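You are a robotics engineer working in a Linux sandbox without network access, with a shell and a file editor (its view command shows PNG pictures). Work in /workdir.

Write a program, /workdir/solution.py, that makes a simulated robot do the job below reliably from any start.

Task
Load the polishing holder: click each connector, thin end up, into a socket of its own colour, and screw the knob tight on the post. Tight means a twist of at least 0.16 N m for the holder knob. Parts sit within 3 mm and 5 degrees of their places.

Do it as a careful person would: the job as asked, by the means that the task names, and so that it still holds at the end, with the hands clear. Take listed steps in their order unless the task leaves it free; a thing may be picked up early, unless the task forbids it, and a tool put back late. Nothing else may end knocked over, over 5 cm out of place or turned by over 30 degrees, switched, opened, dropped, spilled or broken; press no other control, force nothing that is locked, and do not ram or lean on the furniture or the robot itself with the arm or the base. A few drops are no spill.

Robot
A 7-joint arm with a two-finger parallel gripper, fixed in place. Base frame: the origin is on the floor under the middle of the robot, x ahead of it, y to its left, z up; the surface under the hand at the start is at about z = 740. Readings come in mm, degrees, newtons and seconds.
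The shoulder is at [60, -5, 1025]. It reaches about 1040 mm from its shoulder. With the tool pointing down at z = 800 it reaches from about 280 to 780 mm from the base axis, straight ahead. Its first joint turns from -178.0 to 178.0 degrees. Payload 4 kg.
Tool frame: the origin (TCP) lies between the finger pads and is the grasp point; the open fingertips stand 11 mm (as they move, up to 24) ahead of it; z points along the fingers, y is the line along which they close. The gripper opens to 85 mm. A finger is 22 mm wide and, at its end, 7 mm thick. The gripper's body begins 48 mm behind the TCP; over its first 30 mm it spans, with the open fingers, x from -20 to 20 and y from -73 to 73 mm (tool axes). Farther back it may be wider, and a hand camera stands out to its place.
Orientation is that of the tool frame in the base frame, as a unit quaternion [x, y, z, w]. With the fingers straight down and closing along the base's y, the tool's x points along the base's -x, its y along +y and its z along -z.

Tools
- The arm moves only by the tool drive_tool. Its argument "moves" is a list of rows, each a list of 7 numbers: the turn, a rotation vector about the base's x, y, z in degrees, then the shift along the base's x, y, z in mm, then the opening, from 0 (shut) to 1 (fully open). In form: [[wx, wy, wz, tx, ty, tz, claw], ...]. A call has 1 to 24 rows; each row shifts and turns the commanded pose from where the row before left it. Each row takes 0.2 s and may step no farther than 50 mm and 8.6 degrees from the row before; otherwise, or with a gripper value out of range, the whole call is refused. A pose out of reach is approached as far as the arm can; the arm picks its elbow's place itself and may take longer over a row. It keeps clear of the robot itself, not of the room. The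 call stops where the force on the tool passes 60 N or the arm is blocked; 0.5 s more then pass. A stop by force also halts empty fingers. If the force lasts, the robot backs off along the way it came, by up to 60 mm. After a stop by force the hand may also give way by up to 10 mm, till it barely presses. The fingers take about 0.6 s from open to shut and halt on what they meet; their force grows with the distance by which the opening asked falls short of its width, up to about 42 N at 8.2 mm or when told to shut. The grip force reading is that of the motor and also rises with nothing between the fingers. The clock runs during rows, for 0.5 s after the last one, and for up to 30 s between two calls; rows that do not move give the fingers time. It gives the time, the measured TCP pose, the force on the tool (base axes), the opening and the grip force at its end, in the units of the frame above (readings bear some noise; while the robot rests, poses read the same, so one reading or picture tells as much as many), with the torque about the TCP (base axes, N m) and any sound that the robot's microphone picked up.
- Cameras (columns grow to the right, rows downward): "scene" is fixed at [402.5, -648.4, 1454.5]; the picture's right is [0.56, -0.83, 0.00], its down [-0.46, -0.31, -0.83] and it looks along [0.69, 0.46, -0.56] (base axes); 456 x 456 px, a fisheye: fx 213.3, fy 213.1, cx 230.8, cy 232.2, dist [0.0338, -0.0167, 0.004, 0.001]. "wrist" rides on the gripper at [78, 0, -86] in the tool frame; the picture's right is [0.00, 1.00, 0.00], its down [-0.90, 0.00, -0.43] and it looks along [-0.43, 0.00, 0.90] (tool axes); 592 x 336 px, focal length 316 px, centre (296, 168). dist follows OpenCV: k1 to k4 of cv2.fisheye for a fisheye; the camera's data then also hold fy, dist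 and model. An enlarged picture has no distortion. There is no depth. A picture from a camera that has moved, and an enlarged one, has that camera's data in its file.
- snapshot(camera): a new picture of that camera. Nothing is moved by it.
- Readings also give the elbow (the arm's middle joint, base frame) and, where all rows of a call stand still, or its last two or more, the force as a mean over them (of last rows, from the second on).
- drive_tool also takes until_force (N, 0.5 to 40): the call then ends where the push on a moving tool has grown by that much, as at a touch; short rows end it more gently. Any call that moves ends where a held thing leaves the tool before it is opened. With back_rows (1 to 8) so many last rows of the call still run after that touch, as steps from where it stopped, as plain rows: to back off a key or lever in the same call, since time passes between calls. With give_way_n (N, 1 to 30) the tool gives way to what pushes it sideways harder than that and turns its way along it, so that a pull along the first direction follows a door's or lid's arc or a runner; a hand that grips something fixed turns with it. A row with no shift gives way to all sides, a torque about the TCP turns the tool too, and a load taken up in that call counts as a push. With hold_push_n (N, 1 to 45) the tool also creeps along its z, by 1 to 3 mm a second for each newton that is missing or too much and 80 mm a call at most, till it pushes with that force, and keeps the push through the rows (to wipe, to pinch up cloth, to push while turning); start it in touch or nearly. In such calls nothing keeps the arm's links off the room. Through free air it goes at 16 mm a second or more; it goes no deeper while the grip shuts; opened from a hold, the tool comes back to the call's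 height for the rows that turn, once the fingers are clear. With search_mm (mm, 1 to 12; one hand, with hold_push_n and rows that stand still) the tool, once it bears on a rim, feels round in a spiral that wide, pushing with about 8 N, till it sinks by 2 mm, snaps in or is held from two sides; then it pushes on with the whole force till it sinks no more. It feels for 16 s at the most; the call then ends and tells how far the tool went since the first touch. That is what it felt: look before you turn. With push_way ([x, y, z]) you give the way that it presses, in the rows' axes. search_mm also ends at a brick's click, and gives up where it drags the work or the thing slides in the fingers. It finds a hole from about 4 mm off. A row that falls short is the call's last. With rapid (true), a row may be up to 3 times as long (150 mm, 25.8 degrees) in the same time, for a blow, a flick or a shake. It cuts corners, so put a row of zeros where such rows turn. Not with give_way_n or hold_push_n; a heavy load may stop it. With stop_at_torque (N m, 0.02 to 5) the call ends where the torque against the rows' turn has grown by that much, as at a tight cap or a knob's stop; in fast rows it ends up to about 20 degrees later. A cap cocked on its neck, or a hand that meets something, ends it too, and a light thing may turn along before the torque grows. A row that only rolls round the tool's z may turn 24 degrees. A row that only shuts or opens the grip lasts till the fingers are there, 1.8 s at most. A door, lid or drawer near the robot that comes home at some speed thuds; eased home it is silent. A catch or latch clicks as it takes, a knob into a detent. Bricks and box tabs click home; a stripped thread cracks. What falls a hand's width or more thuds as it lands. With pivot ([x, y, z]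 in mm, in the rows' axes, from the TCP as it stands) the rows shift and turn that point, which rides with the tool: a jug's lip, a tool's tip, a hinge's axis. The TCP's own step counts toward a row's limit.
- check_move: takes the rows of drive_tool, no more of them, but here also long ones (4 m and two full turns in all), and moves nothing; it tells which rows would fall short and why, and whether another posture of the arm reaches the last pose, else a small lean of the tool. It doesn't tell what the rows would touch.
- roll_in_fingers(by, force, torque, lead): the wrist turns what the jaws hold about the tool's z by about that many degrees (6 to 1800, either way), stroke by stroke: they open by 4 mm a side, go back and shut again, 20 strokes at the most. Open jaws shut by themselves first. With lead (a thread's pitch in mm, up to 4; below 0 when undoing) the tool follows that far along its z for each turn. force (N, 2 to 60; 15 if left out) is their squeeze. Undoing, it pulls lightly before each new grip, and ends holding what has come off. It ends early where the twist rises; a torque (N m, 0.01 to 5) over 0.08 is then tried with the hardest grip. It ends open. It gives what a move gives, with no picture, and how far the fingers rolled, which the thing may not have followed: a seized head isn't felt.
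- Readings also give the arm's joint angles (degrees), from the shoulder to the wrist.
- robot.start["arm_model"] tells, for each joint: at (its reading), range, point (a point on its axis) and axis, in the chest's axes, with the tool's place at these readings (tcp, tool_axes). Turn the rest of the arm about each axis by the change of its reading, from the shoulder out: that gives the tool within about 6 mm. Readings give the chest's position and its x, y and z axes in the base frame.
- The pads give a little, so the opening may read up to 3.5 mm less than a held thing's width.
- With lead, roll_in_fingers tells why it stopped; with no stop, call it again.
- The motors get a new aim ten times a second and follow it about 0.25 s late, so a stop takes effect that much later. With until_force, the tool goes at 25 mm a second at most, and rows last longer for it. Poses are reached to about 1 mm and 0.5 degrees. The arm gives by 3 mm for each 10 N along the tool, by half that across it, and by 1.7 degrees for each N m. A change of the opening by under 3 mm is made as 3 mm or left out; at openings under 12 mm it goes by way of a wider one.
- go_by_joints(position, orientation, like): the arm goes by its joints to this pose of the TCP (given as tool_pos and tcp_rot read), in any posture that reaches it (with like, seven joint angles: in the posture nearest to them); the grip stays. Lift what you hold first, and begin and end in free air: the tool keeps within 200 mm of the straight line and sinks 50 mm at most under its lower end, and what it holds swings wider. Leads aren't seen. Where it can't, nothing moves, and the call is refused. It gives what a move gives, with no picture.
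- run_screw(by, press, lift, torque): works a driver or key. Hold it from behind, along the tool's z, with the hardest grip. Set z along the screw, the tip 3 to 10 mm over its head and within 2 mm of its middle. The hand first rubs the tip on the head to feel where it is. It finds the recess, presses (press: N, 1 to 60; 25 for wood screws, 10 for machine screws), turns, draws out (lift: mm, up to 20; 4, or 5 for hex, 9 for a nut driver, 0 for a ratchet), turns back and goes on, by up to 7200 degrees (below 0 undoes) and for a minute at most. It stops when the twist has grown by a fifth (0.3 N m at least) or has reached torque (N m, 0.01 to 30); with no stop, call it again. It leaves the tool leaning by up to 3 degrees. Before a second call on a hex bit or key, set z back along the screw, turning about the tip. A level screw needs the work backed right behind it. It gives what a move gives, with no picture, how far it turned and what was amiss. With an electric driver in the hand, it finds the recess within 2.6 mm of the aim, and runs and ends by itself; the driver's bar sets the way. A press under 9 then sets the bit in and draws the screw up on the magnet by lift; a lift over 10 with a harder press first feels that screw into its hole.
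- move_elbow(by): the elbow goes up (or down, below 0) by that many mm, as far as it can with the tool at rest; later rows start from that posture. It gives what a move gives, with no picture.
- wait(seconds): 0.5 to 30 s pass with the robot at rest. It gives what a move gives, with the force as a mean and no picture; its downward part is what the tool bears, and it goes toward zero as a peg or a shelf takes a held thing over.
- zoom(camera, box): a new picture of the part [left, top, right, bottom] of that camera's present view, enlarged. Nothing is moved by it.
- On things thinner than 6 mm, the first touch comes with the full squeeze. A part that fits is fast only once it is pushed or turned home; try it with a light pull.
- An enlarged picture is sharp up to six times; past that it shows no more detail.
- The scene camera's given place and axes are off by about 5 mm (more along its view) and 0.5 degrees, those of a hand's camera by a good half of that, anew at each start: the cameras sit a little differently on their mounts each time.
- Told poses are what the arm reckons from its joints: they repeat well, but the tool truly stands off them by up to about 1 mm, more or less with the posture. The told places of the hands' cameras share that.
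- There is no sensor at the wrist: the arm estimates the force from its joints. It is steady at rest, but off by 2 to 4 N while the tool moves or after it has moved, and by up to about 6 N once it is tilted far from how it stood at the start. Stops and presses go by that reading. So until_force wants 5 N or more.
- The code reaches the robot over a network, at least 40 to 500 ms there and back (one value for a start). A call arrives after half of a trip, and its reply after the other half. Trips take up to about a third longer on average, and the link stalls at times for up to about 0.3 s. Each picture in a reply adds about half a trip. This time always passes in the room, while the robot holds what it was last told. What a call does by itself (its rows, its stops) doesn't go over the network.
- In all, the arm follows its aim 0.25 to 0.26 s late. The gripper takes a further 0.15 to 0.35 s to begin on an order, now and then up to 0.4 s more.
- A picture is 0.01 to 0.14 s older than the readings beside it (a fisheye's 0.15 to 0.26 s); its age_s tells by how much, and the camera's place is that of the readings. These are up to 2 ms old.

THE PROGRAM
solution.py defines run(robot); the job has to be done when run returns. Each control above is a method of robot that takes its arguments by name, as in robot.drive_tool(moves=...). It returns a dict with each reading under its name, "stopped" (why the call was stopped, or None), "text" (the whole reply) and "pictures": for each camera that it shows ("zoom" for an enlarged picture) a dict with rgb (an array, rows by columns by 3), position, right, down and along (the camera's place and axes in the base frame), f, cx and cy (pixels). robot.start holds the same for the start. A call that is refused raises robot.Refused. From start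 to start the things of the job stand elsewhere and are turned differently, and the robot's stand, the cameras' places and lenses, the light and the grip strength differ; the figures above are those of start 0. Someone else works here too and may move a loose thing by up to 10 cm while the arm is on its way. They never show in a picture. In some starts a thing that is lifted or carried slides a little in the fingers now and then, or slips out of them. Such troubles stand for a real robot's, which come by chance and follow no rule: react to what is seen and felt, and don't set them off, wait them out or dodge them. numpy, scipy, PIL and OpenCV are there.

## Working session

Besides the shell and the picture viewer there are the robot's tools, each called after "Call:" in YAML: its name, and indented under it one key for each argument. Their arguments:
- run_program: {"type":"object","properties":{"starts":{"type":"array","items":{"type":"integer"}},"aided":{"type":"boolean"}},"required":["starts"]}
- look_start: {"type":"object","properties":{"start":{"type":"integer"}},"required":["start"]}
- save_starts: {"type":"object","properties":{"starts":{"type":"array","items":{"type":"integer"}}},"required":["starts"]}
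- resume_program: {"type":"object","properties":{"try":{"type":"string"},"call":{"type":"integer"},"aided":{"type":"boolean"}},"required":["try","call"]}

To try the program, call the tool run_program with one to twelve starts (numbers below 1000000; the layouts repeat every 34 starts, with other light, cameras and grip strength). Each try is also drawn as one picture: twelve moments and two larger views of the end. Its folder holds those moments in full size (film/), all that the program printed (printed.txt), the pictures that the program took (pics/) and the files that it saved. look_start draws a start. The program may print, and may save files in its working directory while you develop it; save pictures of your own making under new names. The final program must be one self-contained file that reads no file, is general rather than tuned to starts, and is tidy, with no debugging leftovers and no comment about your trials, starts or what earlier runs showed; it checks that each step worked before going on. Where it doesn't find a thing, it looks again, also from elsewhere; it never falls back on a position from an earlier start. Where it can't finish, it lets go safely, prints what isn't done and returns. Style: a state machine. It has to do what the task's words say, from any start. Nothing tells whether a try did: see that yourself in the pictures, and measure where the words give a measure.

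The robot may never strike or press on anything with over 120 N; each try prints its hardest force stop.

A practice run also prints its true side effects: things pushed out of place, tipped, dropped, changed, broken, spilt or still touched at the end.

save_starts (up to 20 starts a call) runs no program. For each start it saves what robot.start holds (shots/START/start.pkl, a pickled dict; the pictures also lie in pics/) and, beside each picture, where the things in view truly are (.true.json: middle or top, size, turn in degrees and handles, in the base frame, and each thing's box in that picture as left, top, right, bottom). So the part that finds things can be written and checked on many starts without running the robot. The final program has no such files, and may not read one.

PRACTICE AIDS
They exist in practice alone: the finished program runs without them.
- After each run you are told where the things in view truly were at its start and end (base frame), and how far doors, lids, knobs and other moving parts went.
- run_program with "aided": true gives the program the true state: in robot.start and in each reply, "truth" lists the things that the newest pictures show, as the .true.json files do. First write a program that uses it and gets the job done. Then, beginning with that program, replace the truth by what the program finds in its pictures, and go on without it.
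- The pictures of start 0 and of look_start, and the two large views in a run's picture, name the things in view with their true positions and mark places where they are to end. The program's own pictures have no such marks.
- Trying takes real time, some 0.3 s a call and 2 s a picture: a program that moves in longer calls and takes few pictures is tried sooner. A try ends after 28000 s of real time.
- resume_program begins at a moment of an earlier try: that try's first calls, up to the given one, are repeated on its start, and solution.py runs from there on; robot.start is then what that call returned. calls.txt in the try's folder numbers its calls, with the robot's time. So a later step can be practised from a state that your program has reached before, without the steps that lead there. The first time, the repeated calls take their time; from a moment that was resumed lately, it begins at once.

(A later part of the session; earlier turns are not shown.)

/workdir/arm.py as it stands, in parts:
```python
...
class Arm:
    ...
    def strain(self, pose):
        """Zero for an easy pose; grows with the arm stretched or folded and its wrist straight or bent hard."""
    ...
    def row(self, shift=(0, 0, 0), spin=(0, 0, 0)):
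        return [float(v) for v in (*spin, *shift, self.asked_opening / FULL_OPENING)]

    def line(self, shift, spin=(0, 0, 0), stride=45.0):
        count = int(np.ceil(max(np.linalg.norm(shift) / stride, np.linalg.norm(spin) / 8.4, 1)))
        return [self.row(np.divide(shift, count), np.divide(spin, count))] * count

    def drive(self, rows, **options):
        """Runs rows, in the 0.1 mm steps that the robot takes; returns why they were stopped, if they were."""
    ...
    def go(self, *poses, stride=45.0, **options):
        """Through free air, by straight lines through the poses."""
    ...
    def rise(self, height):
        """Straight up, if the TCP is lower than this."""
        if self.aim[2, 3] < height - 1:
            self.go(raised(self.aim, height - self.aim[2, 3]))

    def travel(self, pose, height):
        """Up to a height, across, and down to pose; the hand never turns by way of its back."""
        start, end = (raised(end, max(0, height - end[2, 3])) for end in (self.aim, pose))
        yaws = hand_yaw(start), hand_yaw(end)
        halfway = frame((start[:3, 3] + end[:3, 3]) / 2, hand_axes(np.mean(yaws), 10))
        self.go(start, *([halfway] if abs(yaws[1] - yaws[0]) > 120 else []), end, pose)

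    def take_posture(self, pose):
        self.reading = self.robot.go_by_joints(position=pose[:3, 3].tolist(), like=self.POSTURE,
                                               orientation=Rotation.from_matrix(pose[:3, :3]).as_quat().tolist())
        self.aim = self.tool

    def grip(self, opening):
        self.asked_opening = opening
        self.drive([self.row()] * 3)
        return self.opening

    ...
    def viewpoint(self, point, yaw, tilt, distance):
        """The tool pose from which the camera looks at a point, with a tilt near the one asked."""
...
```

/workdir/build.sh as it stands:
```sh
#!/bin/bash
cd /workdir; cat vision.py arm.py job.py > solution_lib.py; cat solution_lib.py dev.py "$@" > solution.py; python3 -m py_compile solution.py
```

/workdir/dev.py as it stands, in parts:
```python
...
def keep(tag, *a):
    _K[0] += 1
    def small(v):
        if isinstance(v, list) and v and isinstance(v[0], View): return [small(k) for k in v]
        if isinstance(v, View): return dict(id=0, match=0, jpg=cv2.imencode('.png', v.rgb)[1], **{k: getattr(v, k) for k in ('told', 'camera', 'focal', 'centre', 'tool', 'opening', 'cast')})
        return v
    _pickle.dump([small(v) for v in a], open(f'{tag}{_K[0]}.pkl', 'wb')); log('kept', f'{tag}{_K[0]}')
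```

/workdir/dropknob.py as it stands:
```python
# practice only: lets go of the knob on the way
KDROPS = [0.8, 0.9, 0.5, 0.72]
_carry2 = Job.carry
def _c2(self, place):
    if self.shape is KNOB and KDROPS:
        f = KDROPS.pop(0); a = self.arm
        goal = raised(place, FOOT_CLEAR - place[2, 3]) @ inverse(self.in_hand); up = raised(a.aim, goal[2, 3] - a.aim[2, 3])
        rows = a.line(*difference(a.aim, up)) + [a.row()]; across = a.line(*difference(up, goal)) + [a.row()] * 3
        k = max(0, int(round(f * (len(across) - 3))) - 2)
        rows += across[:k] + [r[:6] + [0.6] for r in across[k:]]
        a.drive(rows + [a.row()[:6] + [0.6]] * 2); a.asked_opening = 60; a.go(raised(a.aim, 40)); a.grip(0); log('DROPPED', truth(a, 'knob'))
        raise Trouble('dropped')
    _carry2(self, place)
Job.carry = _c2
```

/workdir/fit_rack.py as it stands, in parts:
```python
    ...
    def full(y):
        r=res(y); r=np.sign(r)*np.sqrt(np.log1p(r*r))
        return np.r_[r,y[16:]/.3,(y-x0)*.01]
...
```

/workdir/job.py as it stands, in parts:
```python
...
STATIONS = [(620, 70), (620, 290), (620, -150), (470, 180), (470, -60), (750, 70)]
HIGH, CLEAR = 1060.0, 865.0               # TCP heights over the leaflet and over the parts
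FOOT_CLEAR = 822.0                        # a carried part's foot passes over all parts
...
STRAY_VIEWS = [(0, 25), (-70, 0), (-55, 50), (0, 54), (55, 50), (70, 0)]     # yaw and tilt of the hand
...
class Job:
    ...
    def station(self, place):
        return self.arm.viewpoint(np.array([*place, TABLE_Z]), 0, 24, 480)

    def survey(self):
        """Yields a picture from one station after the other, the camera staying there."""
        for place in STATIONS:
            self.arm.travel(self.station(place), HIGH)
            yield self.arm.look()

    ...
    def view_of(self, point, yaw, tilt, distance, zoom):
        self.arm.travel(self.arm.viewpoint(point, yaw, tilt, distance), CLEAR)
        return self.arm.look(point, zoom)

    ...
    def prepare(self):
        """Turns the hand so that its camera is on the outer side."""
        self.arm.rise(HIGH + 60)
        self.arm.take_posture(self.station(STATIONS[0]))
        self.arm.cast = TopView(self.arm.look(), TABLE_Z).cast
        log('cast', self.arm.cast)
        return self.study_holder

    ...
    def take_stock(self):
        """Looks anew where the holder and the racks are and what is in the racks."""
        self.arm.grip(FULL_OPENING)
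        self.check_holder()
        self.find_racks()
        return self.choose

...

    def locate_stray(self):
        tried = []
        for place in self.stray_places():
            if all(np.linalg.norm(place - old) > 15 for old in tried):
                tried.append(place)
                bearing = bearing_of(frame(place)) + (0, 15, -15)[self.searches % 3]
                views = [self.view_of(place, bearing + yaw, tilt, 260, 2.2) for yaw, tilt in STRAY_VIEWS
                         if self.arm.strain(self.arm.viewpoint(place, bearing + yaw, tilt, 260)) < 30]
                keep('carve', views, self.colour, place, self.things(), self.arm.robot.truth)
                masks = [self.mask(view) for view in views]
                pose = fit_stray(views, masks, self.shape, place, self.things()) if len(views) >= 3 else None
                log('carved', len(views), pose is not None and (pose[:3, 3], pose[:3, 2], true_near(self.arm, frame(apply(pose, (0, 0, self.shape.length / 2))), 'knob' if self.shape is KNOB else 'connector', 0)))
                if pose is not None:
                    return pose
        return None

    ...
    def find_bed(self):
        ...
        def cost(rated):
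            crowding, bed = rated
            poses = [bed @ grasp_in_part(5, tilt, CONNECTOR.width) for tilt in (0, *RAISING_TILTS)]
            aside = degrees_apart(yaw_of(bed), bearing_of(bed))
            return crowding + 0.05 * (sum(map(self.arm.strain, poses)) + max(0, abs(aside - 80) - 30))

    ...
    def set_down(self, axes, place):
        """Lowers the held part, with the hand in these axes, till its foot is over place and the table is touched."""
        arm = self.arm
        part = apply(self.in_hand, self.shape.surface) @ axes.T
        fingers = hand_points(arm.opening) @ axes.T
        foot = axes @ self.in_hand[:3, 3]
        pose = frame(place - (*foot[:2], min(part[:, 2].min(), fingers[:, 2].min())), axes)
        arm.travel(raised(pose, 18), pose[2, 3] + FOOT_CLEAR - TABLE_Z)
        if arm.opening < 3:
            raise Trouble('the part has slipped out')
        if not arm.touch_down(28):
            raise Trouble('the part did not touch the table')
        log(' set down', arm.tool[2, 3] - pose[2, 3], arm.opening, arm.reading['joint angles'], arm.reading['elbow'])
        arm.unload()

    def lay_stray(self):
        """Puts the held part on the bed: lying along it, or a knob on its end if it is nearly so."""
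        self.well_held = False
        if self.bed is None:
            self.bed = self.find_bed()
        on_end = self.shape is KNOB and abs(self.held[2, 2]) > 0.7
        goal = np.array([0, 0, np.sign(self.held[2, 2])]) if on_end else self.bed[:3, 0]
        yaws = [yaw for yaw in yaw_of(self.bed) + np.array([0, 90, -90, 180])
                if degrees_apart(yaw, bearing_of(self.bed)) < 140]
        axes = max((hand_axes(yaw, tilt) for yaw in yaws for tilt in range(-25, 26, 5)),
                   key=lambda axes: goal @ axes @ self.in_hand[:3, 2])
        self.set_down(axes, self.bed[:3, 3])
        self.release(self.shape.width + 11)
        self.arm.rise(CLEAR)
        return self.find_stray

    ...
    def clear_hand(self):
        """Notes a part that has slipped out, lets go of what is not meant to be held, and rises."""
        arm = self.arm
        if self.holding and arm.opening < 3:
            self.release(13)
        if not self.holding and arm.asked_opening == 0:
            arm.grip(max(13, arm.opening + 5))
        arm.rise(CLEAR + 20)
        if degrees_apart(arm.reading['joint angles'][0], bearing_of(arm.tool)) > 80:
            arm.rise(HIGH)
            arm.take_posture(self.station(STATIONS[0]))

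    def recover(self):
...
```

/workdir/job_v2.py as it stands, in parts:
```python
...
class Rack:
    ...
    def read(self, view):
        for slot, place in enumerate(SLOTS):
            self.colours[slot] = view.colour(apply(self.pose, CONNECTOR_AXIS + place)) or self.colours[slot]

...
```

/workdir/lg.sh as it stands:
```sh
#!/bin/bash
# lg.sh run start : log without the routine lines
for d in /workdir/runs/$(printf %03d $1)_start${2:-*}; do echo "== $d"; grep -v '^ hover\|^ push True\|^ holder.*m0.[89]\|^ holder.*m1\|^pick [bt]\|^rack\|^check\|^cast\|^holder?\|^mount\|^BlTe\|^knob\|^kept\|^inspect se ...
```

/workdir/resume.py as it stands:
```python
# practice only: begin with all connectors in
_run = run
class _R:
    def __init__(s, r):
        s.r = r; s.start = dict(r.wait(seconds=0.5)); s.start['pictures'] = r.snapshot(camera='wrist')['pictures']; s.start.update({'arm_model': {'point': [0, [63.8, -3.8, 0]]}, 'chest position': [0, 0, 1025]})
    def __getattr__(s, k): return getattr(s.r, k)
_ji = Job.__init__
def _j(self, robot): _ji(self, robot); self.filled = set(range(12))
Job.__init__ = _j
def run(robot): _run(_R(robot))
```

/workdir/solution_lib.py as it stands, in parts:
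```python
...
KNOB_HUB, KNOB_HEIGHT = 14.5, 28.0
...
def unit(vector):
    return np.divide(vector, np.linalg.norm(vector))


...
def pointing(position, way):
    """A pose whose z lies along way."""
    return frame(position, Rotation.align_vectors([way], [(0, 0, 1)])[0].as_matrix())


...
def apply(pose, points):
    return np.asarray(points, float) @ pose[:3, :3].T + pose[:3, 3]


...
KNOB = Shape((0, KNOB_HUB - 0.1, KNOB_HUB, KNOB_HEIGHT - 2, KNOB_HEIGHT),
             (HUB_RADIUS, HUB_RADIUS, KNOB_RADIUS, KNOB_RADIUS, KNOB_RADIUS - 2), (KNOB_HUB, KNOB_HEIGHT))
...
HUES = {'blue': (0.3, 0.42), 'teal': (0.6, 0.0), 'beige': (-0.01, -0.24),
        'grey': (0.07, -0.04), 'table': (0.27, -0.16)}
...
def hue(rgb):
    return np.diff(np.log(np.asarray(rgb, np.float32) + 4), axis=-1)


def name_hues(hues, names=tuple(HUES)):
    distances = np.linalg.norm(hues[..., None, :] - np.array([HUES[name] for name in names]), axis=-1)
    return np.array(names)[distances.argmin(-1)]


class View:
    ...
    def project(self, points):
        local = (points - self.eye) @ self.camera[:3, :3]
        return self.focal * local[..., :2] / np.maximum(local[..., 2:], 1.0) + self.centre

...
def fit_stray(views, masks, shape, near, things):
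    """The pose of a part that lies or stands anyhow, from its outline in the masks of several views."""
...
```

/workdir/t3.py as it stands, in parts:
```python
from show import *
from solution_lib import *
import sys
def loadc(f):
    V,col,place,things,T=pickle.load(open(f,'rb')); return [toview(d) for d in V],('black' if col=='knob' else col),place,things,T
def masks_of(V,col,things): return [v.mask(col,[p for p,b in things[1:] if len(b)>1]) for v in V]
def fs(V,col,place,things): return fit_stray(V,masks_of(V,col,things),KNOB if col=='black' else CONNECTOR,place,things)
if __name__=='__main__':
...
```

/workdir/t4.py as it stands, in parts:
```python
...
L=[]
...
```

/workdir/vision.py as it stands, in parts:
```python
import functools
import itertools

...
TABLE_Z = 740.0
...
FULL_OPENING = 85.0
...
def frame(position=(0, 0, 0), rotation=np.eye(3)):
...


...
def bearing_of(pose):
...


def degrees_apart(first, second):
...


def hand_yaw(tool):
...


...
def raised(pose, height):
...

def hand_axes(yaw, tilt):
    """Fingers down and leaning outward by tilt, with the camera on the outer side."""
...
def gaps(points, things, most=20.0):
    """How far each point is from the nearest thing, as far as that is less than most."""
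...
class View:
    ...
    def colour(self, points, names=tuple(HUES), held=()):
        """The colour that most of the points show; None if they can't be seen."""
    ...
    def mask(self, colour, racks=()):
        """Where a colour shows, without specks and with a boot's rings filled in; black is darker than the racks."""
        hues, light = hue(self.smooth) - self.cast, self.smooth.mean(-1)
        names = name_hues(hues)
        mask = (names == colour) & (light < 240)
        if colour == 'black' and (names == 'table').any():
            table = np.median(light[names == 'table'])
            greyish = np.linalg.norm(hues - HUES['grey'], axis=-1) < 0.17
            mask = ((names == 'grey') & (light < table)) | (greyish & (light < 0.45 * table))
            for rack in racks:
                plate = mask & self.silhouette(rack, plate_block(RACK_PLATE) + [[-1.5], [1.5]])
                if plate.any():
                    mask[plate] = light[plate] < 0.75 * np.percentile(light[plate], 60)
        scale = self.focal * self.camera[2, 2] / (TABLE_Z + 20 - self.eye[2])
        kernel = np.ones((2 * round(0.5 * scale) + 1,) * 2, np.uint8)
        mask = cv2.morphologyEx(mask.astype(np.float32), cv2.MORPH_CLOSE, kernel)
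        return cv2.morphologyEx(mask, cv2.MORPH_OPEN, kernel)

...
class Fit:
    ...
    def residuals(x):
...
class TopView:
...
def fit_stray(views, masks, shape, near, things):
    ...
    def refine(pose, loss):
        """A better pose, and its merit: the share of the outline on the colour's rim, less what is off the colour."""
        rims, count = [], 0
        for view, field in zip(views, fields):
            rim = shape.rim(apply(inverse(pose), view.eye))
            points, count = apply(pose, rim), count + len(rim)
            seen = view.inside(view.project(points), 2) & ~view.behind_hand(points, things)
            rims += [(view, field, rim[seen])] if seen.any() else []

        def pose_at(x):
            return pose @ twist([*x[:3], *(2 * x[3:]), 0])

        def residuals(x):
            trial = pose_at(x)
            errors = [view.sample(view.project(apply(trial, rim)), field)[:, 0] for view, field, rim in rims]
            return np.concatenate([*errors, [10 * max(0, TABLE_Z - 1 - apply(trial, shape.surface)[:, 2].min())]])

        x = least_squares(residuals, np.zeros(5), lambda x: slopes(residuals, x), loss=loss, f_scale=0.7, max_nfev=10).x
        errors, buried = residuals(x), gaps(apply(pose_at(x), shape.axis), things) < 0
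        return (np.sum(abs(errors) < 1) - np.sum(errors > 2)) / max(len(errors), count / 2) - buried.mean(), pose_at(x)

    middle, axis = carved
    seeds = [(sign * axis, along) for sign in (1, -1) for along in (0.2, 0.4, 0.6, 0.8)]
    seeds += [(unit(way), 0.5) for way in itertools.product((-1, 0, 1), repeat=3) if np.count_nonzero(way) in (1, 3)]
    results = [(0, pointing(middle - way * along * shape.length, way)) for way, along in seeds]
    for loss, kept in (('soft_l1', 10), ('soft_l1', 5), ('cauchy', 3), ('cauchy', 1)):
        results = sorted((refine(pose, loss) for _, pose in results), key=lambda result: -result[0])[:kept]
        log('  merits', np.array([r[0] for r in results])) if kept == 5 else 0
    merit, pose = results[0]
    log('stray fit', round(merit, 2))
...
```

```bash
cd /workdir && python3 - <<'EOF'
s=open('arm.py').read()
s=s.replace('''    def grip(self, opening):''','''    def lift_elbow(self):
        if abs(self.reading['joint angles'][2]) > 35:
            self.reading = self.robot.move_elbow(by=400)

    @property
    def tangled(self):
        """Whether the shoulder or the wrist has flipped over."""
        joints = self.reading['joint angles']
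        return joints[1] < -15 or joints[5] < 0 or abs(joints[2]) > 90

    def grip(self, opening):''')
s=s.replace('''    def take_posture(self, pose):
        self.reading''','''    def take_posture(self, pose, height):
        """Up to a height, as far as the arm gets, and from there by the joints."""
        self.drive(self.line((0, 0, max(0, height - self.aim[2, 3]))) + [self.row()])
        self.reading''')
open('arm.py','w').write(s)

s=open('job.py').read()
s=s.replace('''        self.arm.rise(HIGH + 60)
        self.arm.take_posture(self.station(STATIONS[0]))
''','''        self.arm.take_posture(self.station(STATIONS[0]), HIGH + 60)
''')
s=s.replace('''        arm.rise(CLEAR + 20)
        if degrees_apart(arm.reading['joint angles'][0], bearing_of(arm.tool)) > 80:
            arm.rise(HIGH)
            arm.take_posture(self.station(STATIONS[0]))
''','''        with contextlib.suppress(Trouble):
            arm.rise(CLEAR + 20)
        self.untangle()
''')
s=s.replace('''    def survey(self):''','''    def untangle(self):
        self.arm.lift_elbow()
        if self.arm.tangled:
            self.arm.take_posture(self.station(STATIONS[0]), HIGH + 60)

    def survey(self):''')
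old=s[s.index("                bearing = bearing_of(frame(place)) + (0, 15, -15)"):s.index("                keep('carve'")]
s=s.replace(old,"                views = self.views_around(place)\n")
s=s.replace('''    def locate_stray(self):''','''    def views_around(self, place):
        """Pictures of a place from those sides that the arm can get to."""
        bearing, views = bearing_of(frame(place)) + (0, 15, -15)[self.searches % 3], []
        for yaw, tilt in STRAY_VIEWS:
            if self.arm.strain(self.arm.viewpoint(place, bearing + yaw, tilt, 260)) < 30:
                with contextlib.suppress(Trouble):
                    views.append(self.view_of(place, bearing + yaw, tilt, 260, 2.2))
                self.untangle()
        return views

    def locate_stray(self):''')
s=s.replace("return crowding + 0.05 * (sum(map(self.arm.strain, poses)) + max(0, abs(aside - 80) - 30))",
"awkward = sum(map(self.arm.strain, poses)) + max(0, abs(aside - 80) - 30)\n            return crowding + 0.05 * awkward + 0.003 * abs(np.hypot(*bed[:2, 3]) - 580)")
s=s.replace('''        arm.travel(raised(pose, 18), pose[2, 3] + FOOT_CLEAR - TABLE_Z)
''','''        above = raised(pose, FOOT_CLEAR - TABLE_Z)
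        arm.travel(above, above[2, 3])
        arm.lift_elbow()
        arm.go(raised(pose, 18))
''')
s=s.replace('''        axes = max((hand_axes(yaw, tilt) for yaw in yaws for tilt in range(-25, 26, 5)),
                   key=lambda axes: goal @ axes @ self.in_hand[:3, 2])''','''        axes = max((hand_axes(yaw, tilt) for yaw in yaws for tilt in range(-25, 26, 5)),
                   key=lambda axes: goal @ axes @ self.in_hand[:3, 2] + 0.003 * np.cos(np.radians(hand_yaw(axes))))''')
s=s.replace('''        self.arm.grip(FULL_OPENING)
        self.stray = self.locate_stray()''','''        self.arm.grip(FULL_OPENING)
        self.untangle()
        self.stray = self.locate_stray()''')
open('job.py','w').write(s)
s=open('vision.py').read()
s=s.replace("import functools\n","import contextlib\nimport functools\n")
open('vision.py','w').write(s)
EOF
./build.sh resume.py dropknob.py
```

```text
(no output)
```

Call:
resume_program:
  try: "runs/018_start20"
  call: 252
  aided: true

```text
start 20: the program ran to its end; ended at 1268 s after 375 calls; force stops 0; side effects: none; picture: runs/025_start20/film.png
truly, at the start (base frame, mm): polishing holder middle [567.0, 119.0, 772.0], turned -91.0 degrees; blue connector middle [568.0, 260.0, 772.0], turned -87.0 degrees; beige connector middle [535.0, -81.0, 772.0], turned -107.0 degrees; teal connector middle [562.0, 388.0, 772.0], turned -87.0 degrees; beige connector middle [564.0, 356.0, 772.0], turned -87.0 degrees; teal connector middle [570.0, 228.0, 772.0], turned -87.0 degrees; blue connector middle [498.0, -203.0, 772.0], turned -107.0 degrees; beige connector middle [565.0, 324.0, 772.0], turned -87.0 degrees; teal connector middle [526.0, -111.0, 772.0], turned -107.0 degrees; blue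 connector middle [567.0, 292.0, 772.0], turned -87.0 degrees; teal connector middle [544.0, -50.0, 772.0], turned -107.0 degrees; holder knob middle [612.0, -112.0, 754.0], turned -21.0 degrees; connector rack middle [566.0, 308.0, 748.0], turned -87.0 degrees
truly, at the end (base frame, mm): polishing holder middle [567.0, 119.0, 772.0], turned -91.0 degrees; blue connector middle [615.0, 119.0, 783.0], turned -92.0 degrees; beige connector middle [526.0, 145.0, 783.0], turned -91.0 degrees; teal connector middle [590.0, 77.0, 783.0], turned -91.0 degrees; blue connector middle [519.0, 120.0, 783.0], turned -91.0 degrees; beige connector middle [591.0, 160.0, 783.0], turned -91.0 degrees; teal connector middle [609.0, 142.0, 783.0], turned -91.0 degrees; blue connector middle [566.0, 71.0, 783.0], turned -91.0 degrees; beige connector middle [608.0, 94.0, 783.0], turned -91.0 degrees; teal connector middle [543.0, 161.0, 783.0], turned -91.0 degrees; blue connector middle [568.0, 167.0, 783.0], turned -91.0 degrees; beige connector middle [542.0, 78.0, 783.0], turned -91.0 degrees; teal connector middle [525.0, 94.0, 783.0], turned -91.0 degrees; holder knob middle [430.0, 384.0, 756.0], turned 180.0 degrees; leaflet middle [795.0, 99.0, 873.0], turned -91.0 degrees; connector rack middle [563.0, 307.0, 748.0], turned -87.0 degrees
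set_knob: dropped
find_stray: a black part was not found
find_stray: a black part was not found
find_stray: a black part was not found
Not done: the knob is not screwed tight.
```

```bash
cd /workdir && ./lg.sh 25 | grep -v merits | cut -c1-200
```

```text
== /workdir/runs/025_start20
DROPPED [([581.0, 56.0, 772.0], 38.0, 0)]
TROUBLE set_knob dropped 487.6 [566, 115, 902] [-17, 38, -39, 89, 16, 52, 48] 0.0
strays? [580.41  50.66 752.  ]
stray fit 0.75
carved 6 (array([582.09,  57.4 , 758.13]), array([-0.04, -0.01,  1.  ]), 'true [-0.57 -1.22 -0.12] tilt 0')
bed 10416 (430.0 360.0 740.0 y90.0) 0.08976458683360033
grasp 3.8328171180335833 (581.6 57.2 790.8 y108.8) [ 0.  0. -1.] 40 2.8036115194772426
 down -0.007736646598118568
 set down 2.417695012350009 31.6 [56, 47, 20, 91, -21, 44, -26] [235, 255, 1308]
strays? [429.51 360.63 752.  ] [571.95 105.68 752.  ]
stray fit 0.72
carved 6 (array([430.42, 361.02, 778.97]), array([-0.  , -0.02, -1.  ]), 'true [  0.59  -1.69 -10.97] tilt 0')
 raising 31.6 -1.5450015934484327
 set down 1.5594668903901265 31.6 [26, 65, 17, 116, -107, 80, 175] [406, 163, 1201]
strays? [430.03 384.35 752.  ] [573.6  104.98 752.  ]
stray fit 0.49
carved 6 False
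carved 6 False
strays?
strays?
strays? [428.3  385.33 752.  ]
strays?
strays? [430.02 387.63 752.  ]
strays?
strays?
carved 6 False
TROUBLE find_stray a black part was not found 851.5 [581, 153, 906] [8, 39, -14, 77, 10, 64, 43] 85.2
strays? [429.89 384.16 752.  ] [573.69 104.42 752.  ]
stray fit 0.48
carved 6 False
carved 6 False
strays?
strays?
strays? [429.39 384.9  752.  ]
strays?
strays? [430.27 386.7  752.  ]
strays?
strays?
carved 6 False
TROUBLE find_stray a black part was not found 1044.6 [581, 153, 905] [7, 39, -14, 77, 9, 64, 43] 85.2
strays? [430.12 384.12 752.  ] [572.99 105.35 752.  ]
stray fit 0.53
carved 6 False
carved 6 False
strays?
strays?
strays? [430.09 385.29 752.  ]
strays?
strays? [430.65 387.29 752.  ]
strays?
strays?
carved 6 False
TROUBLE find_stray a black part was not found 1238.4 [581, 152, 905] [8, 39, -13, 77, 9, 64, 43] 84.8
END 12 False 1267.5
```

```bash
cd /workdir && python3 t3.py runs/025_start20/carve2.pkl; cp v/m.png v/m1.png;  python3 t3.py runs/025_start20/carve3.pkl; python3 -c "
import cv2,numpy as np; cv2.imwrite('v/m.png',np.vstack([cv2.imread('v/m1.png'),cv2.imread('v/m.png')]))"
```

```text
black [429.51412429 360.63276836 752.        ] []
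black [430.02666667 384.34666667 752.        ] [{'name': 'holder knob', 'centre': [430.0, 384.0, 756.0], 'size': [32.0, 32.0, 28.0], 'yaw': 180.0, 'tilt': 90, 'foot_top_z': [737.0, 775.0]}]
```

View /workdir/v/m.png

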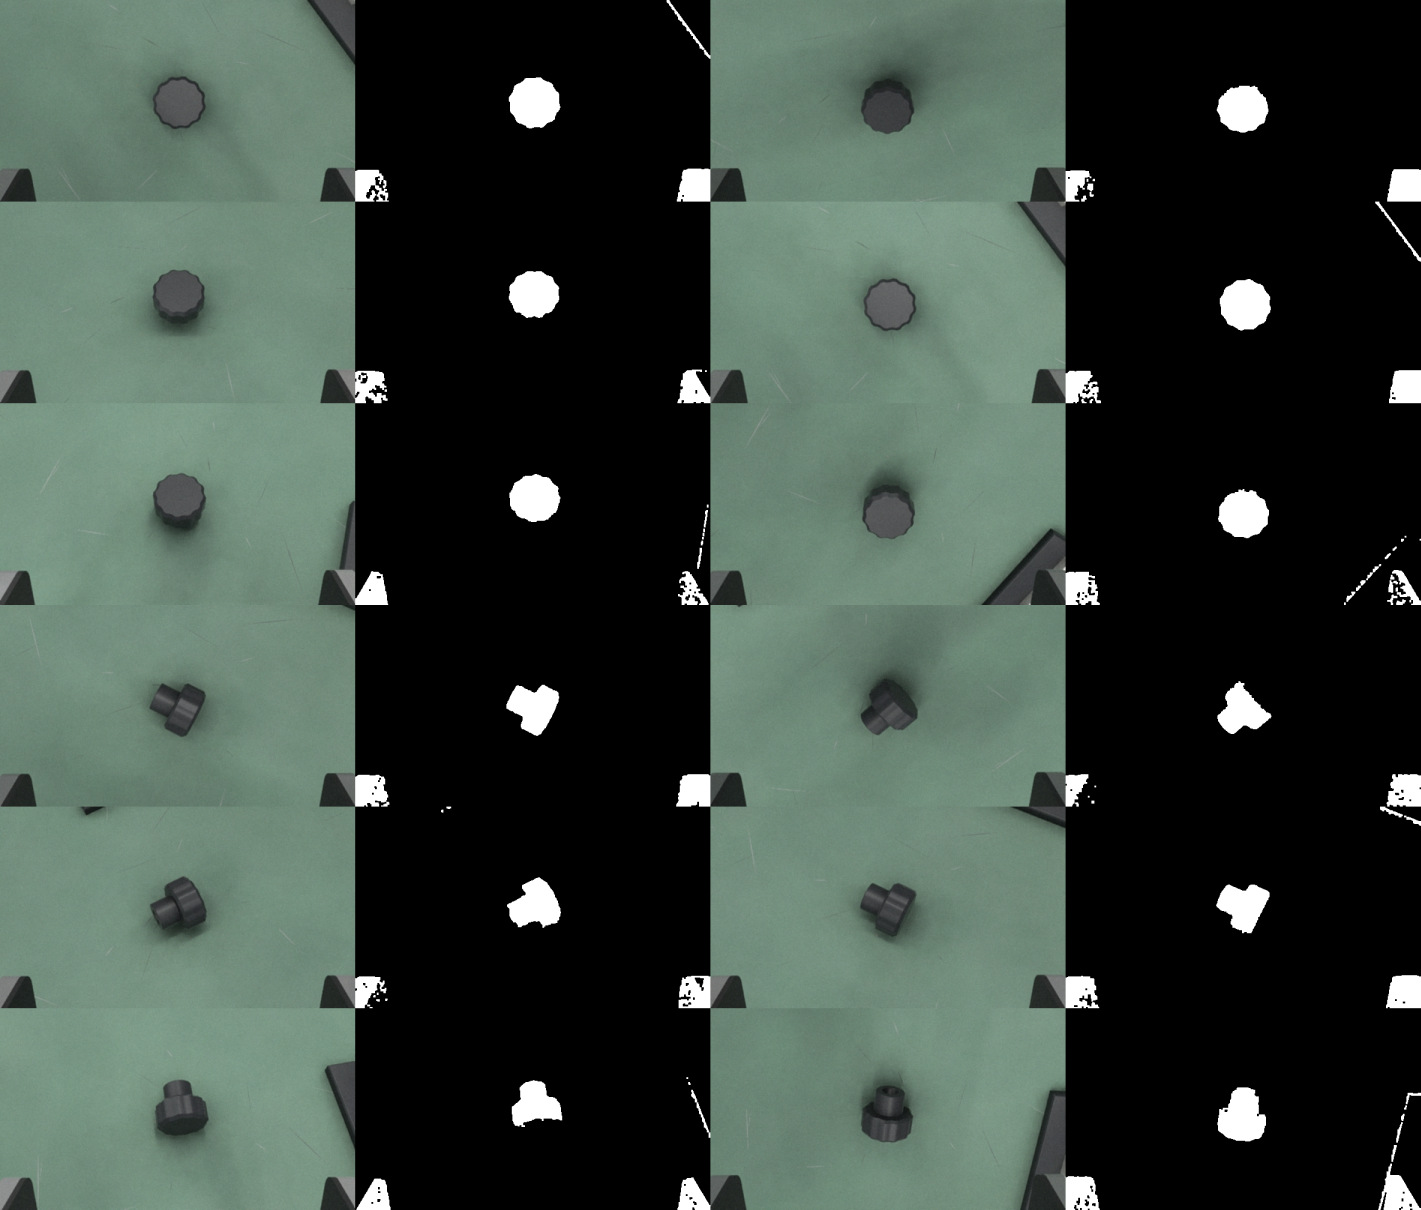

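```bash
cd /workdir && cat > t11.py <<'EOF'
from t3 import *
import solution_lib as S
S.log=lambda *a:None
import matplotlib; matplotlib.use('Agg'); import matplotlib.pyplot as plt
cases=[('runs/025_start20/carve2.pkl',pointing((430.6,360.6,740),(0,0,1))),('runs/025_start20/carve3.pkl',None),('runs/021_start20/carve2.pkl',None),('runs/025_start20/carve1.pkl',None)]
fig,ax=plt.subplots(2,2,figsize=(14,10))
for a,(f,pose) in zip(ax.flat,cases):
    V,col,place,things,T=loadc(f)
    if pose is None:
        M=[np.float32(v.smooth.mean(-1)<0.4*np.median(v.smooth.mean(-1))) if 'carve3' in f else m for v,m in zip(V,masks_of(V,col,things))]
        M=[np.maximum(a_,b_) for a_,b_ in zip(M,masks_of(V,col,things))]
        pose=fit_stray(V,M,KNOB,place,things)
    print(pose[:3,3],pose[:3,2])
    for v in V:
        sil=np.zeros(v.rgb.shape[:2],np.uint8)
        for part in (KNOB.surface[KNOB.surface[:,2]<KNOB_HUB],KNOB.surface[KNOB.surface[:,2]>=KNOB_HUB]):
            cv2.fillConvexPoly(sil,cv2.convexHull(np.int32(v.project(apply(pose,part)).round())),1)
        h=hue(v.smooth)-v.cast; n=name_hues(h); l=v.smooth.mean(-1); t=np.median(l[n=='table'])
        ins=cv2.erode(sil,np.ones((7,7)))>0; out=(cv2.dilate(sil,np.ones((41,41)))>0)&~(cv2.dilate(sil,np.ones((7,7)))>0)
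        g=(h-HUES['grey'])@unit(np.subtract(HUES['table'],HUES['grey']))
        a.plot(g[ins][::3],(l/t)[ins][::3],'k.',ms=1); a.plot(g[out][::3],(l/t)[out][::3],'g.',ms=1)
    a.set_ylim(0,1.2); a.set_xlim(-.1,.4); a.grid(); a.set_title(f)
plt.tight_layout(); plt.savefig('v/m.png',dpi=80)
EOF
python3 t11.py
```

```text
Traceback (most recent call last):
  File "/workdir/t11.py", line 4, in <module>
    import matplotlib; matplotlib.use('Agg'); import matplotlib.pyplot as plt
    ^^^^^^^^^^^^^^^^^
ModuleNotFoundError: No module named 'matplotlib'
```

```bash
cd /workdir && python3 - <<'EOF'
s=open('t11.py').read()
s=s.replace("import matplotlib; matplotlib.use('Agg'); import matplotlib.pyplot as plt\n","")
s=s.replace("fig,ax=plt.subplots(2,2,figsize=(14,10))","ax=[np.full((360,500,3),255,np.uint8) for _ in range(4)]\ndef plot(a,x,y,c):\n    a[np.clip(360-y*300,0,359).astype(int),np.clip((x+.1)*1000,0,499).astype(int)]=c")
s=s.replace("ax.flat","ax")
s=s.replace("a.plot(g[ins][::3],(l/t)[ins][::3],'k.',ms=1); a.plot(g[out][::3],(l/t)[out][::3],'g.',ms=1)","plot(a,g[ins],(l/t)[ins],(0,0,200)); plot(a,g[out],(l/t)[out],(0,160,0))")
s=s.replace("    a.set_ylim(0,1.2); a.set_xlim(-.1,.4); a.grid(); a.set_title(f)","    a[::30]=np.minimum(a[::30],200); a[:,::100]=np.minimum(a[:,::100],200)")
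s=s.replace("plt.tight_layout(); plt.savefig('v/m.png',dpi=80)","cv2.imwrite('v/m.png',np.vstack([np.hstack(ax[:2]),np.hstack(ax[2:])]))")
open('t11.py','w').write(s)
EOF
python3 t11.py
```

```text
[430.6 360.6 740. ] [0. 0. 1.]
[430.47107938 399.91996641 755.40523521] [-0.01885052 -0.99931192 -0.03194282]
[531.16760438 -19.36988392 748.0897298 ] [0.11731392 0.90997543 0.3977212 ]
[582.09081059  57.40042406 758.12614852] [-0.037296   -0.01271905  0.99922332]
```

View /workdir/v/m.png

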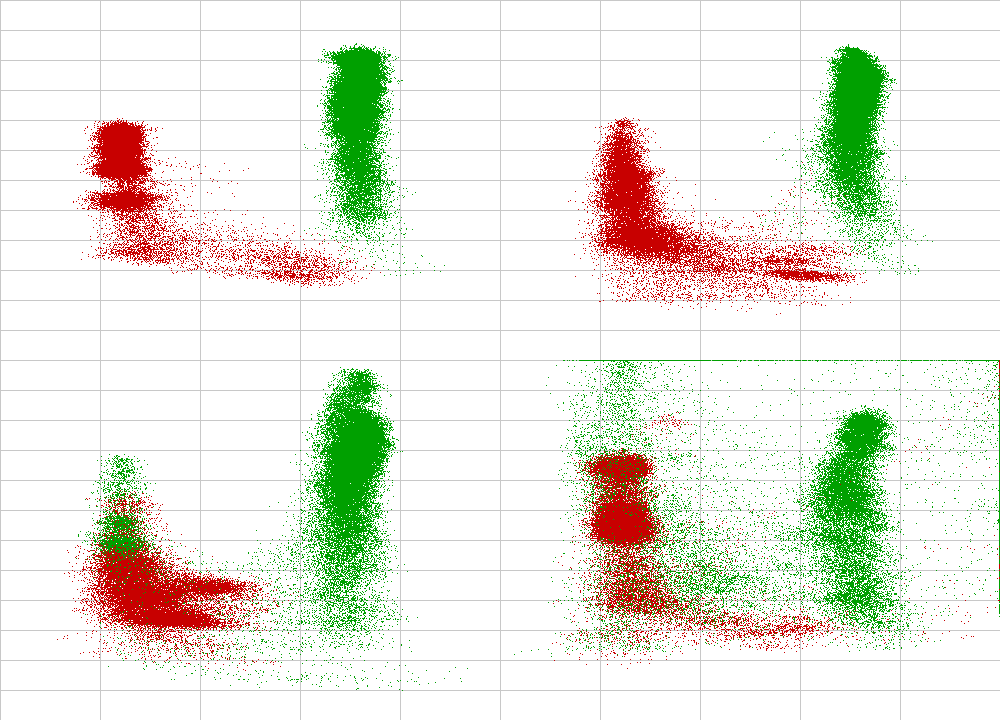

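```bash
cd /workdir && python3 - <<'EOF'
s=open('vision.py').read()
old=s[s.index("            table = np.median(light[names == 'table'])"):s.index("            for rack in racks:")]
s=s.replace(old,'''            tint = np.linalg.norm(hues - HUES['grey'], axis=-1)       # its dark sides mirror the table
            mask = light < np.median(light[names == 'table']) * np.interp(tint, (0.1, 0.13, 0.25, 0.3), (1, 0.45, 0.35, 0))
''')
old=s[s.index("        errors, buried = residuals(x)"):s.index("    middle, axis = carved")]
s=s.replace(old,'''        errors, surface = residuals(x), apply(pose_at(x), shape.surface)
        buried = np.mean(gaps(apply(pose_at(x), shape.axis), things) < 0)
        floating = min(surface[:, 2].min() - TABLE_Z, gaps(surface, things).min()) > 5
        merit = (np.sum(abs(errors) < 1) - np.sum(errors > 2)) / max(len(errors), count / 2)
        return merit - buried - 0.2 * floating, pose_at(x)

''')
s=s.replace('''its merit: the share of the outline on the colour's rim, less what is off the colour."""''','''its merit: how well its outline agrees with the masks, and whether it can lie so."""''')
open('vision.py','w').write(s)
EOF
./build.sh resume.py dropknob.py; python3 t4.py runs/025_start20/carve{1,2,3,5,7}.pkl runs/021_start20/carve{2,3,11,17}.pkl runs/022_start20/carve{1,2}.pkl runs/020_start20/carve1.pkl runs/01[678]*/carve*.pkl | cut -c1-140
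```

```text
025_start20/carve1.pkl black [0.78 0.78 0.78 0.78 0.77] 0.77 [ -0.09  -0.97 -10.71] 179 0 2.3
025_start20/carve2.pkl black [0.84 0.84 0.83 0.83 0.83] 0.85 [ 0.81 -1.25  0.59] 3 0 1.9
025_start20/carve3.pkl black [0.69 0.31 0.24 0.23 0.22] 0.72 [-0.19 -1.71  0.76] 90 90 1.7
runs/025_start20/carve5.pkl None
runs/025_start20/carve7.pkl None
021_start20/carve2.pkl black [0.81 0.76 0.36 0.36 0.35] 0.81 [-0.76 -0.29  0.76] 65 65 1.8
021_start20/carve3.pkl black [0.71 0.61 0.59 0.27 0.25] 0.73 [-0.77 -0.04  0.78] 67 65 1.7
021_start20/carve11.pkl black [0.74 0.73 0.35 0.33 0.32] 0.76 [-0.8  -0.17  0.09] 66 65 1.8
021_start20/carve17.pkl black [0.82 0.8  0.34 0.33 0.33] 0.83 [-0.61 -0.04  0.65] 65 65 1.7
022_start20/carve1.pkl black [0.84 0.84 0.83 0.83 0.83] 0.84 [-0.83 -1.4   0.82] 3 0 2.1
022_start20/carve2.pkl black [0.85 0.84 0.84 0.84 0.84] 0.84 [-1.06 -1.37  0.67] 3 0 2.1
020_start20/carve1.pkl black [0.91 0.9  0.9  0.9  0.89] 0.9 [-1.08 -1.05 -0.06] 1 1 2.4
016_start5/carve1.pkl beige [0.96 0.95 0.95 0.95 0.95] 0.96 [-0.37  0.27 -2.  ] 98 90 1.2
016_start5/carve2.pkl beige [0.93 0.93 0.93 0.93 0.93] 0.92 [-0.58  0.24 -2.51] 98 90 1.2
016_start5/carve3.pkl beige [0.93 0.93 0.92 0.92 0.92] 0.93 [-0.48  0.21 -1.66] 97 90 1.3
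016_start5/carve4.pkl beige [0.94 0.94 0.93 0.93 0.93] 0.93 [-1.12  0.63 -2.34] 98 90 1.4
017_start1/carve1.pkl teal [0.81 0.77 0.76 0.76 0.75] 0.78 [0.22 0.91 0.16] 107 104 1.9
runs/017_start1/carve10.pkl None [0.28 0.24 0.22 0.21 0.21] 0.53
017_start1/carve11.pkl beige [0.87 0.87 0.87 0.87 0.86] 0.87 [ 0.06 -0.07 -0.37] 91 90 1.4
017_start1/carve12.pkl beige [0.9  0.89 0.89 0.89 0.88] 0.89 [-0.09  0.61 -0.45] 90 90 1.3
017_start1/carve13.pkl beige [0.9  0.89 0.89 0.89 0.88] 0.88 [-0.28  0.89 -0.21] 1 0 1.2
017_start1/carve2.pkl teal [0.97 0.96 0.96 0.96 0.96] 0.97 [-0.71  0.18 -1.01] 90 90 1.3
017_start1/carve3.pkl teal [0.83 0.83 0.82 0.81 0.81] 0.81 [-0.68  0.84  0.09] 0 0 1.3
017_start1/carve4.pkl blue [0.83 0.83 0.82 0.82 0.82] 0.81 [-0.78 -0.29 -0.27] 90 90 2.0
017_start1/carve5.pkl blue [0.81 0.8  0.8  0.79 0.79] 0.77 [-1.01 -0.2  -0.15] 89 90 1.7
017_start1/carve6.pkl blue [0.81 0.81 0.8  0.79 0.79] 0.78 [-0.5   0.51 -0.19] 90 90 1.9
017_start1/carve7.pkl blue [0.82 0.82 0.82 0.81 0.81] 0.81 [-0.53  0.44 -0.09] 91 90 1.9
017_start1/carve8.pkl blue [0.82 0.81 0.8  0.79 0.78] 0.81 [-0.51  0.87 -0.16] 89 90 1.7
017_start1/carve9.pkl blue [0.79 0.78 0.78 0.78 0.78] 0.75 [-0.91  0.48 -0.18] 89 90 1.8
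017_start10/carve1.pkl teal [0.76 0.76 0.75 0.75 0.75] 0.75 [-0.9  -0.54  0.54] 1 0 1.4
017_start10/carve10.pkl beige [0.79 0.78 0.78 0.78 0.78] 0.79 [-0.29 -1.14  0.15] 0 0 1.2
017_start10/carve2.pkl teal [0.96 0.96 0.96 0.96 0.96] 0.96 [-0.36 -1.43 -0.86] 90 90 1.2
017_start10/carve3.pkl teal [0.82 0.82 0.82 0.81 0.81] 0.82 [-0.74 -0.52  0.36] 1 0 1.2
017_start10/carve4.pkl blue [0.92 0.89 0.89 0.86 0.83] 0.89 [-1.42 -1.12  0.25] 87 90 1.9
017_start10/carve5.pkl blue [0.76 0.74 0.72 0.72 0.71] 0.72 [-1.59 -0.82 -0.04] 91 90 1.8
017_start10/carve6.pkl blue [0.93 0.93 0.93 0.92 0.92] 0.92 [-0.89 -0.64 -0.88] 90 90 1.2
017_start10/carve7.pkl blue [0.79 0.79 0.79 0.79 0.79] 0.79 [-0.19 -0.66  0.23] 1 0 1.1
017_start10/carve8.pkl beige [0.82 0.81 0.81 0.77 0.77] 0.81 [-1.38 -0.53 -0.64] 108 108 1.5
017_start10/carve9.pkl beige [0.94 0.94 0.94 0.94 0.94] 0.94 [-0.85 -0.98 -1.05] 90 90 1.2
018_start17/carve1.pkl teal [0.92 0.9  0.9  0.9  0.9 ] 0.91 [ 0.17  1.69 -0.94] 92 90 1.4
018_start17/carve2.pkl teal [0.87 0.87 0.87 0.86 0.86] 0.86 [ 0.2   1.81 -1.01] 91 90 1.4
018_start17/carve3.pkl teal [0.82 0.82 0.82 0.82 0.82] 0.82 [-0.64  1.87 -0.17] 90 90 1.3
018_start17/carve4.pkl teal [0.84 0.84 0.83 0.83 0.83] 0.82 [-0.59  0.97 -0.15] 0 0 1.2
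018_start19/carve1.pkl blue [0.93 0.92 0.92 0.92 0.92] 0.92 [ 0.05 -0.1  -0.03] 91 90 1.3
018_start19/carve2.pkl blue [0.9 0.9 0.9 0.9 0.9] 0.88 [-0.26 -0.65  0.32] 1 0 1.2
018_start19/carve3.pkl blue [0.79 0.78 0.78 0.78 0.78] 0.78 [-0.18  0.    0.11] 0 0 1.2
018_start19/carve4.pkl blue [0.94 0.94 0.94 0.94 0.94] 0.94 [-0.43 -0.65 -0.7 ] 91 90 1.2
018_start19/carve5.pkl blue [0.79 0.78 0.77 0.77 0.77] 0.79 [-0.76 -0.21  0.38] 0 0 1.2
018_start19/carve6.pkl teal [0.95 0.95 0.95 0.95 0.95] 0.95 [ 0.26 -0.26 -0.74] 91 90 1.6
018_start19/carve7.pkl teal [0.95 0.95 0.94 0.94 0.94] 0.95 [ 0.01 -0.16 -1.12] 91 90 1.3
018_start19/carve8.pkl teal [0.79 0.79 0.77 0.77 0.77] 0.77 [-0.82 -0.16  0.26] 0 0 1.2
```

```bash
cd /workdir && sed -i 's/arm.go(raised(pose, 18))/arm.go(raised(pose, 25))/; s/if not arm.touch_down(28):/if not arm.touch_down(46):/' job.py && ./build.sh resume.py dropknob.py
```

```text
(no output)
```

Call:
resume_program:
  try: "runs/018_start20"
  call: 252
  aided: true

```text
start 20: the program ran to its end; ended at 1763 s after 592 calls; force stops 0; side effects: none; picture: runs/026_start20/film.png
truly, at the start (base frame, mm): polishing holder middle [567.0, 119.0, 772.0], turned -91.0 degrees; blue connector middle [568.0, 260.0, 772.0], turned -87.0 degrees; beige connector middle [535.0, -81.0, 772.0], turned -107.0 degrees; teal connector middle [562.0, 388.0, 772.0], turned -87.0 degrees; beige connector middle [564.0, 356.0, 772.0], turned -87.0 degrees; teal connector middle [570.0, 228.0, 772.0], turned -87.0 degrees; blue connector middle [498.0, -203.0, 772.0], turned -107.0 degrees; beige connector middle [565.0, 324.0, 772.0], turned -87.0 degrees; teal connector middle [526.0, -111.0, 772.0], turned -107.0 degrees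; blue connector middle [567.0, 292.0, 772.0], turned -87.0 degrees; teal connector middle [544.0, -50.0, 772.0], turned -107.0 degrees; holder knob middle [612.0, -112.0, 754.0], turned -21.0 degrees; connector rack middle [566.0, 308.0, 748.0], turned -87.0 degrees
truly, at the end (base frame, mm): polishing holder middle [567.0, 119.0, 772.0], turned -91.0 degrees; blue connector middle [615.0, 118.0, 783.0], turned -92.0 degrees; beige connector middle [526.0, 144.0, 783.0], turned -91.0 degrees; teal connector middle [590.0, 77.0, 783.0], turned -91.0 degrees; blue connector middle [519.0, 120.0, 783.0], turned -91.0 degrees; beige connector middle [591.0, 160.0, 783.0], turned -91.0 degrees; teal connector middle [609.0, 142.0, 783.0], turned -91.0 degrees; blue connector middle [566.0, 71.0, 783.0], turned -91.0 degrees; beige connector middle [608.0, 94.0, 783.0], turned -91.0 degrees; teal connector middle [544.0, 161.0, 783.0], turned -91.0 degrees; blue connector middle [568.0, 167.0, 783.0], turned -91.0 degrees; beige connector middle [542.0, 78.0, 783.0], turned -91.0 degrees; teal connector middle [525.0, 95.0, 783.0], turned -91.0 degrees; holder knob middle [567.0, 119.0, 808.0], turned -28.0 degrees; leaflet middle [795.0, 99.0, 873.0], turned -91.0 degrees; connector rack middle [563.0, 307.0, 748.0], turned -87.0 degrees
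set_knob: dropped
set_knob: dropped
set_knob: dropped
set_knob: dropped
Done: all connectors are clicked in and the knob is tight.
```

```bash
cd /workdir && ./lg.sh 26 | grep -v 'merits\|^strays?$' | cut -c1-200
```

```text
== /workdir/runs/026_start20
DROPPED [([582.0, -1.0, 754.0], -37.0, 180)]
TROUBLE set_knob dropped 488.2 [566, 115, 901] [-18, 39, -40, 89, 17, 53, 47] 0.0
strays? [582.74   1.14 752.  ]
stray fit 0.91
carved 6 (array([583.38,   0.02, 768.07]), array([-0.02, -0.02, -1.  ]), 'true [-1.09 -0.81 -0.07] tilt 180')
bed 10308 (430.0 360.0 740.0 y90.0) 0.08910988941538744
grasp 2.7378865244683745 (582.9 -0.3 764.8 y171.4) [ 0.  0. -1.] 40 2.2088045246797066
 down -0.06786189357239891
 set down -0.2302180635692821 31.6 [55, 47, 18, 92, -20, 43, -27] [241, 256, 1304]
strays? [429.2  360.91 752.  ] [572.93 104.22 752.  ]
stray fit 0.95
carved 6 (array([429.74, 361.15, 768.07]), array([-0.  , -0.03, -1.  ]), '')
 raising 31.6 0.20914846552147992
 set down 0.8093508638468165 31.6 [26, 65, 19, 116, -107, 81, 175] [405, 165, 1200]
strays? [429.12 376.6  752.  ] [573.52 104.4  752.  ]
stray fit 0.65
carved 6 (array([429.47, 360.39, 755.13]), array([0.01, 1.  , 0.04]), 'true [ 0.38 -1.38  0.31] tilt 90')
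 raising 31.2 -2.2014131544432303
 set down 1.012246079349211 31.2 [27, 65, 23, 117, -106, 85, 174] [402, 171, 1198]
strays? [428.35 359.92 752.  ] [572.93 104.22 752.  ]
stray fit 0.84
carved 6 (array([428.63, 359.26, 739.12]), array([0.03, 0.02, 1.  ]), 'true [ 0.93 -0.49  0.88] tilt 0')
DROPPED [([434.0, 323.0, 756.0], -53.0, 90)]
TROUBLE set_knob dropped 838.4 [565, 116, 901] [8, 32, 3, 91, -15, 52, 75] 0.0
strays? [431.61 322.69 752.  ]
stray fit 0.71
carved 6 (array([445.13, 332.37, 754.5 ]), array([-0.8 , -0.6 ,  0.05]), 'true [ 0.04 -0.96  0.8 ] tilt 90')
bed 10513 (610.0 -160.0 740.0 y-105.0) 0.20874630898316163
grasp 3.085342862160047 (430.8 321.6 770.6 y-143.0) [ 0.  0. -1.] 40 5.0
 down -0.29298485337085367
 set down 0.4448176714308829 31.2 [-14, 52, 12, 77, -19, 52, 109] [385, -86, 1278]
strays? [ 606.84 -173.9   752.  ]
stray fit 0.77
carved 6 (array([ 611.3 , -157.97,  755.03]), array([-0.25, -0.97,  0.02]), 'true [-0.74 -1.5   0.74] tilt 90')
 raising 31.2 -1.0950328220417305
 set down -0.8348074456823724 31.2 [19, 77, 18, 57, 38, 82, -132] [451, 128, 1112]
strays? [ 610.24 -158.34  752.  ]
stray fit 0.82
carved 6 (array([ 610.36, -157.95,  739.2 ]), array([ 0.02, -0.01,  1.  ]), 'true [-0.61 -0.89  0.8 ] tilt 0')
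DROPPED [([583.0, -46.0, 754.0], 145.0, 64)]
TROUBLE set_knob dropped 1118.8 [566, 115, 902] [7, 32, 1, 91, -15, 52, 75] 0.0
strays? [581.68 -46.72 752.  ]
stray fit 0.75
carved 6 (array([587.44, -32.58, 747.64]), array([-0.27, -0.86,  0.44]), 'true [-0.6  -1.45  0.19] tilt 64')
bed 10563 (430.0 360.0 740.0 y90.0) 0.08943723812449389
grasp 4.4516211269713954 (581.7 -50.5 775.6 y-107.7) [ 0.  0. -1.] 40 2.796772203387082
 down -0.377167978618445
 set down 0.13751908125448153 31.6 [63, 62, 20, 61, -2, 77, -139] [233, 333, 1213]
strays? [430.85 377.57 752.  ] [573.36 102.45 752.  ]
stray fit 0.74
carved 6 (array([431.34, 360.97, 754.89]), array([-0.02,  1.  ,  0.03]), 'true [-0.06 -0.96  0.64] tilt 90')
 raising 31.2 -1.8282450885618573
 set down 1.2684736668833239 31.2 [24, 64, 19, 116, -102, 82, 175] [410, 149, 1203]
strays? [427.98 359.76 752.  ] [574.04 102.99 752.  ]
stray fit 0.9
carved 6 (array([427.84, 358.69, 739.32]), array([0.04, 0.02, 1.  ]), 'true [ 0.64 -1.02  0.69] tilt 0')
DROPPED [([518.0, 207.0, 754.0], -18.0, 0)]
TROUBLE set_knob dropped 1414.8 [565, 116, 902] [21, 33, 23, 91, -29, 56, 86] 0.0
strays? [518.58 204.8  752.  ]
stray fit 0.85
carved 6 (array([517.  , 209.6 , 739.61]), array([ 0.05, -0.06,  1.  ]), 'true [ 0.3  -1.75  0.44] tilt 0')
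 held knob 88 0.5926013649457845 0.7638888888888888 true [-0.93 -0.01  0.49] tilt 0
 set [-0.05  0.14 -3.69]
 stroke 2160 stopped in row 16: the torque grew by the amount asked; the commanded pose is now the measured one
 tighten 2 [0.45 0.76] 0.66 2162
END 12 True 1763.0
```

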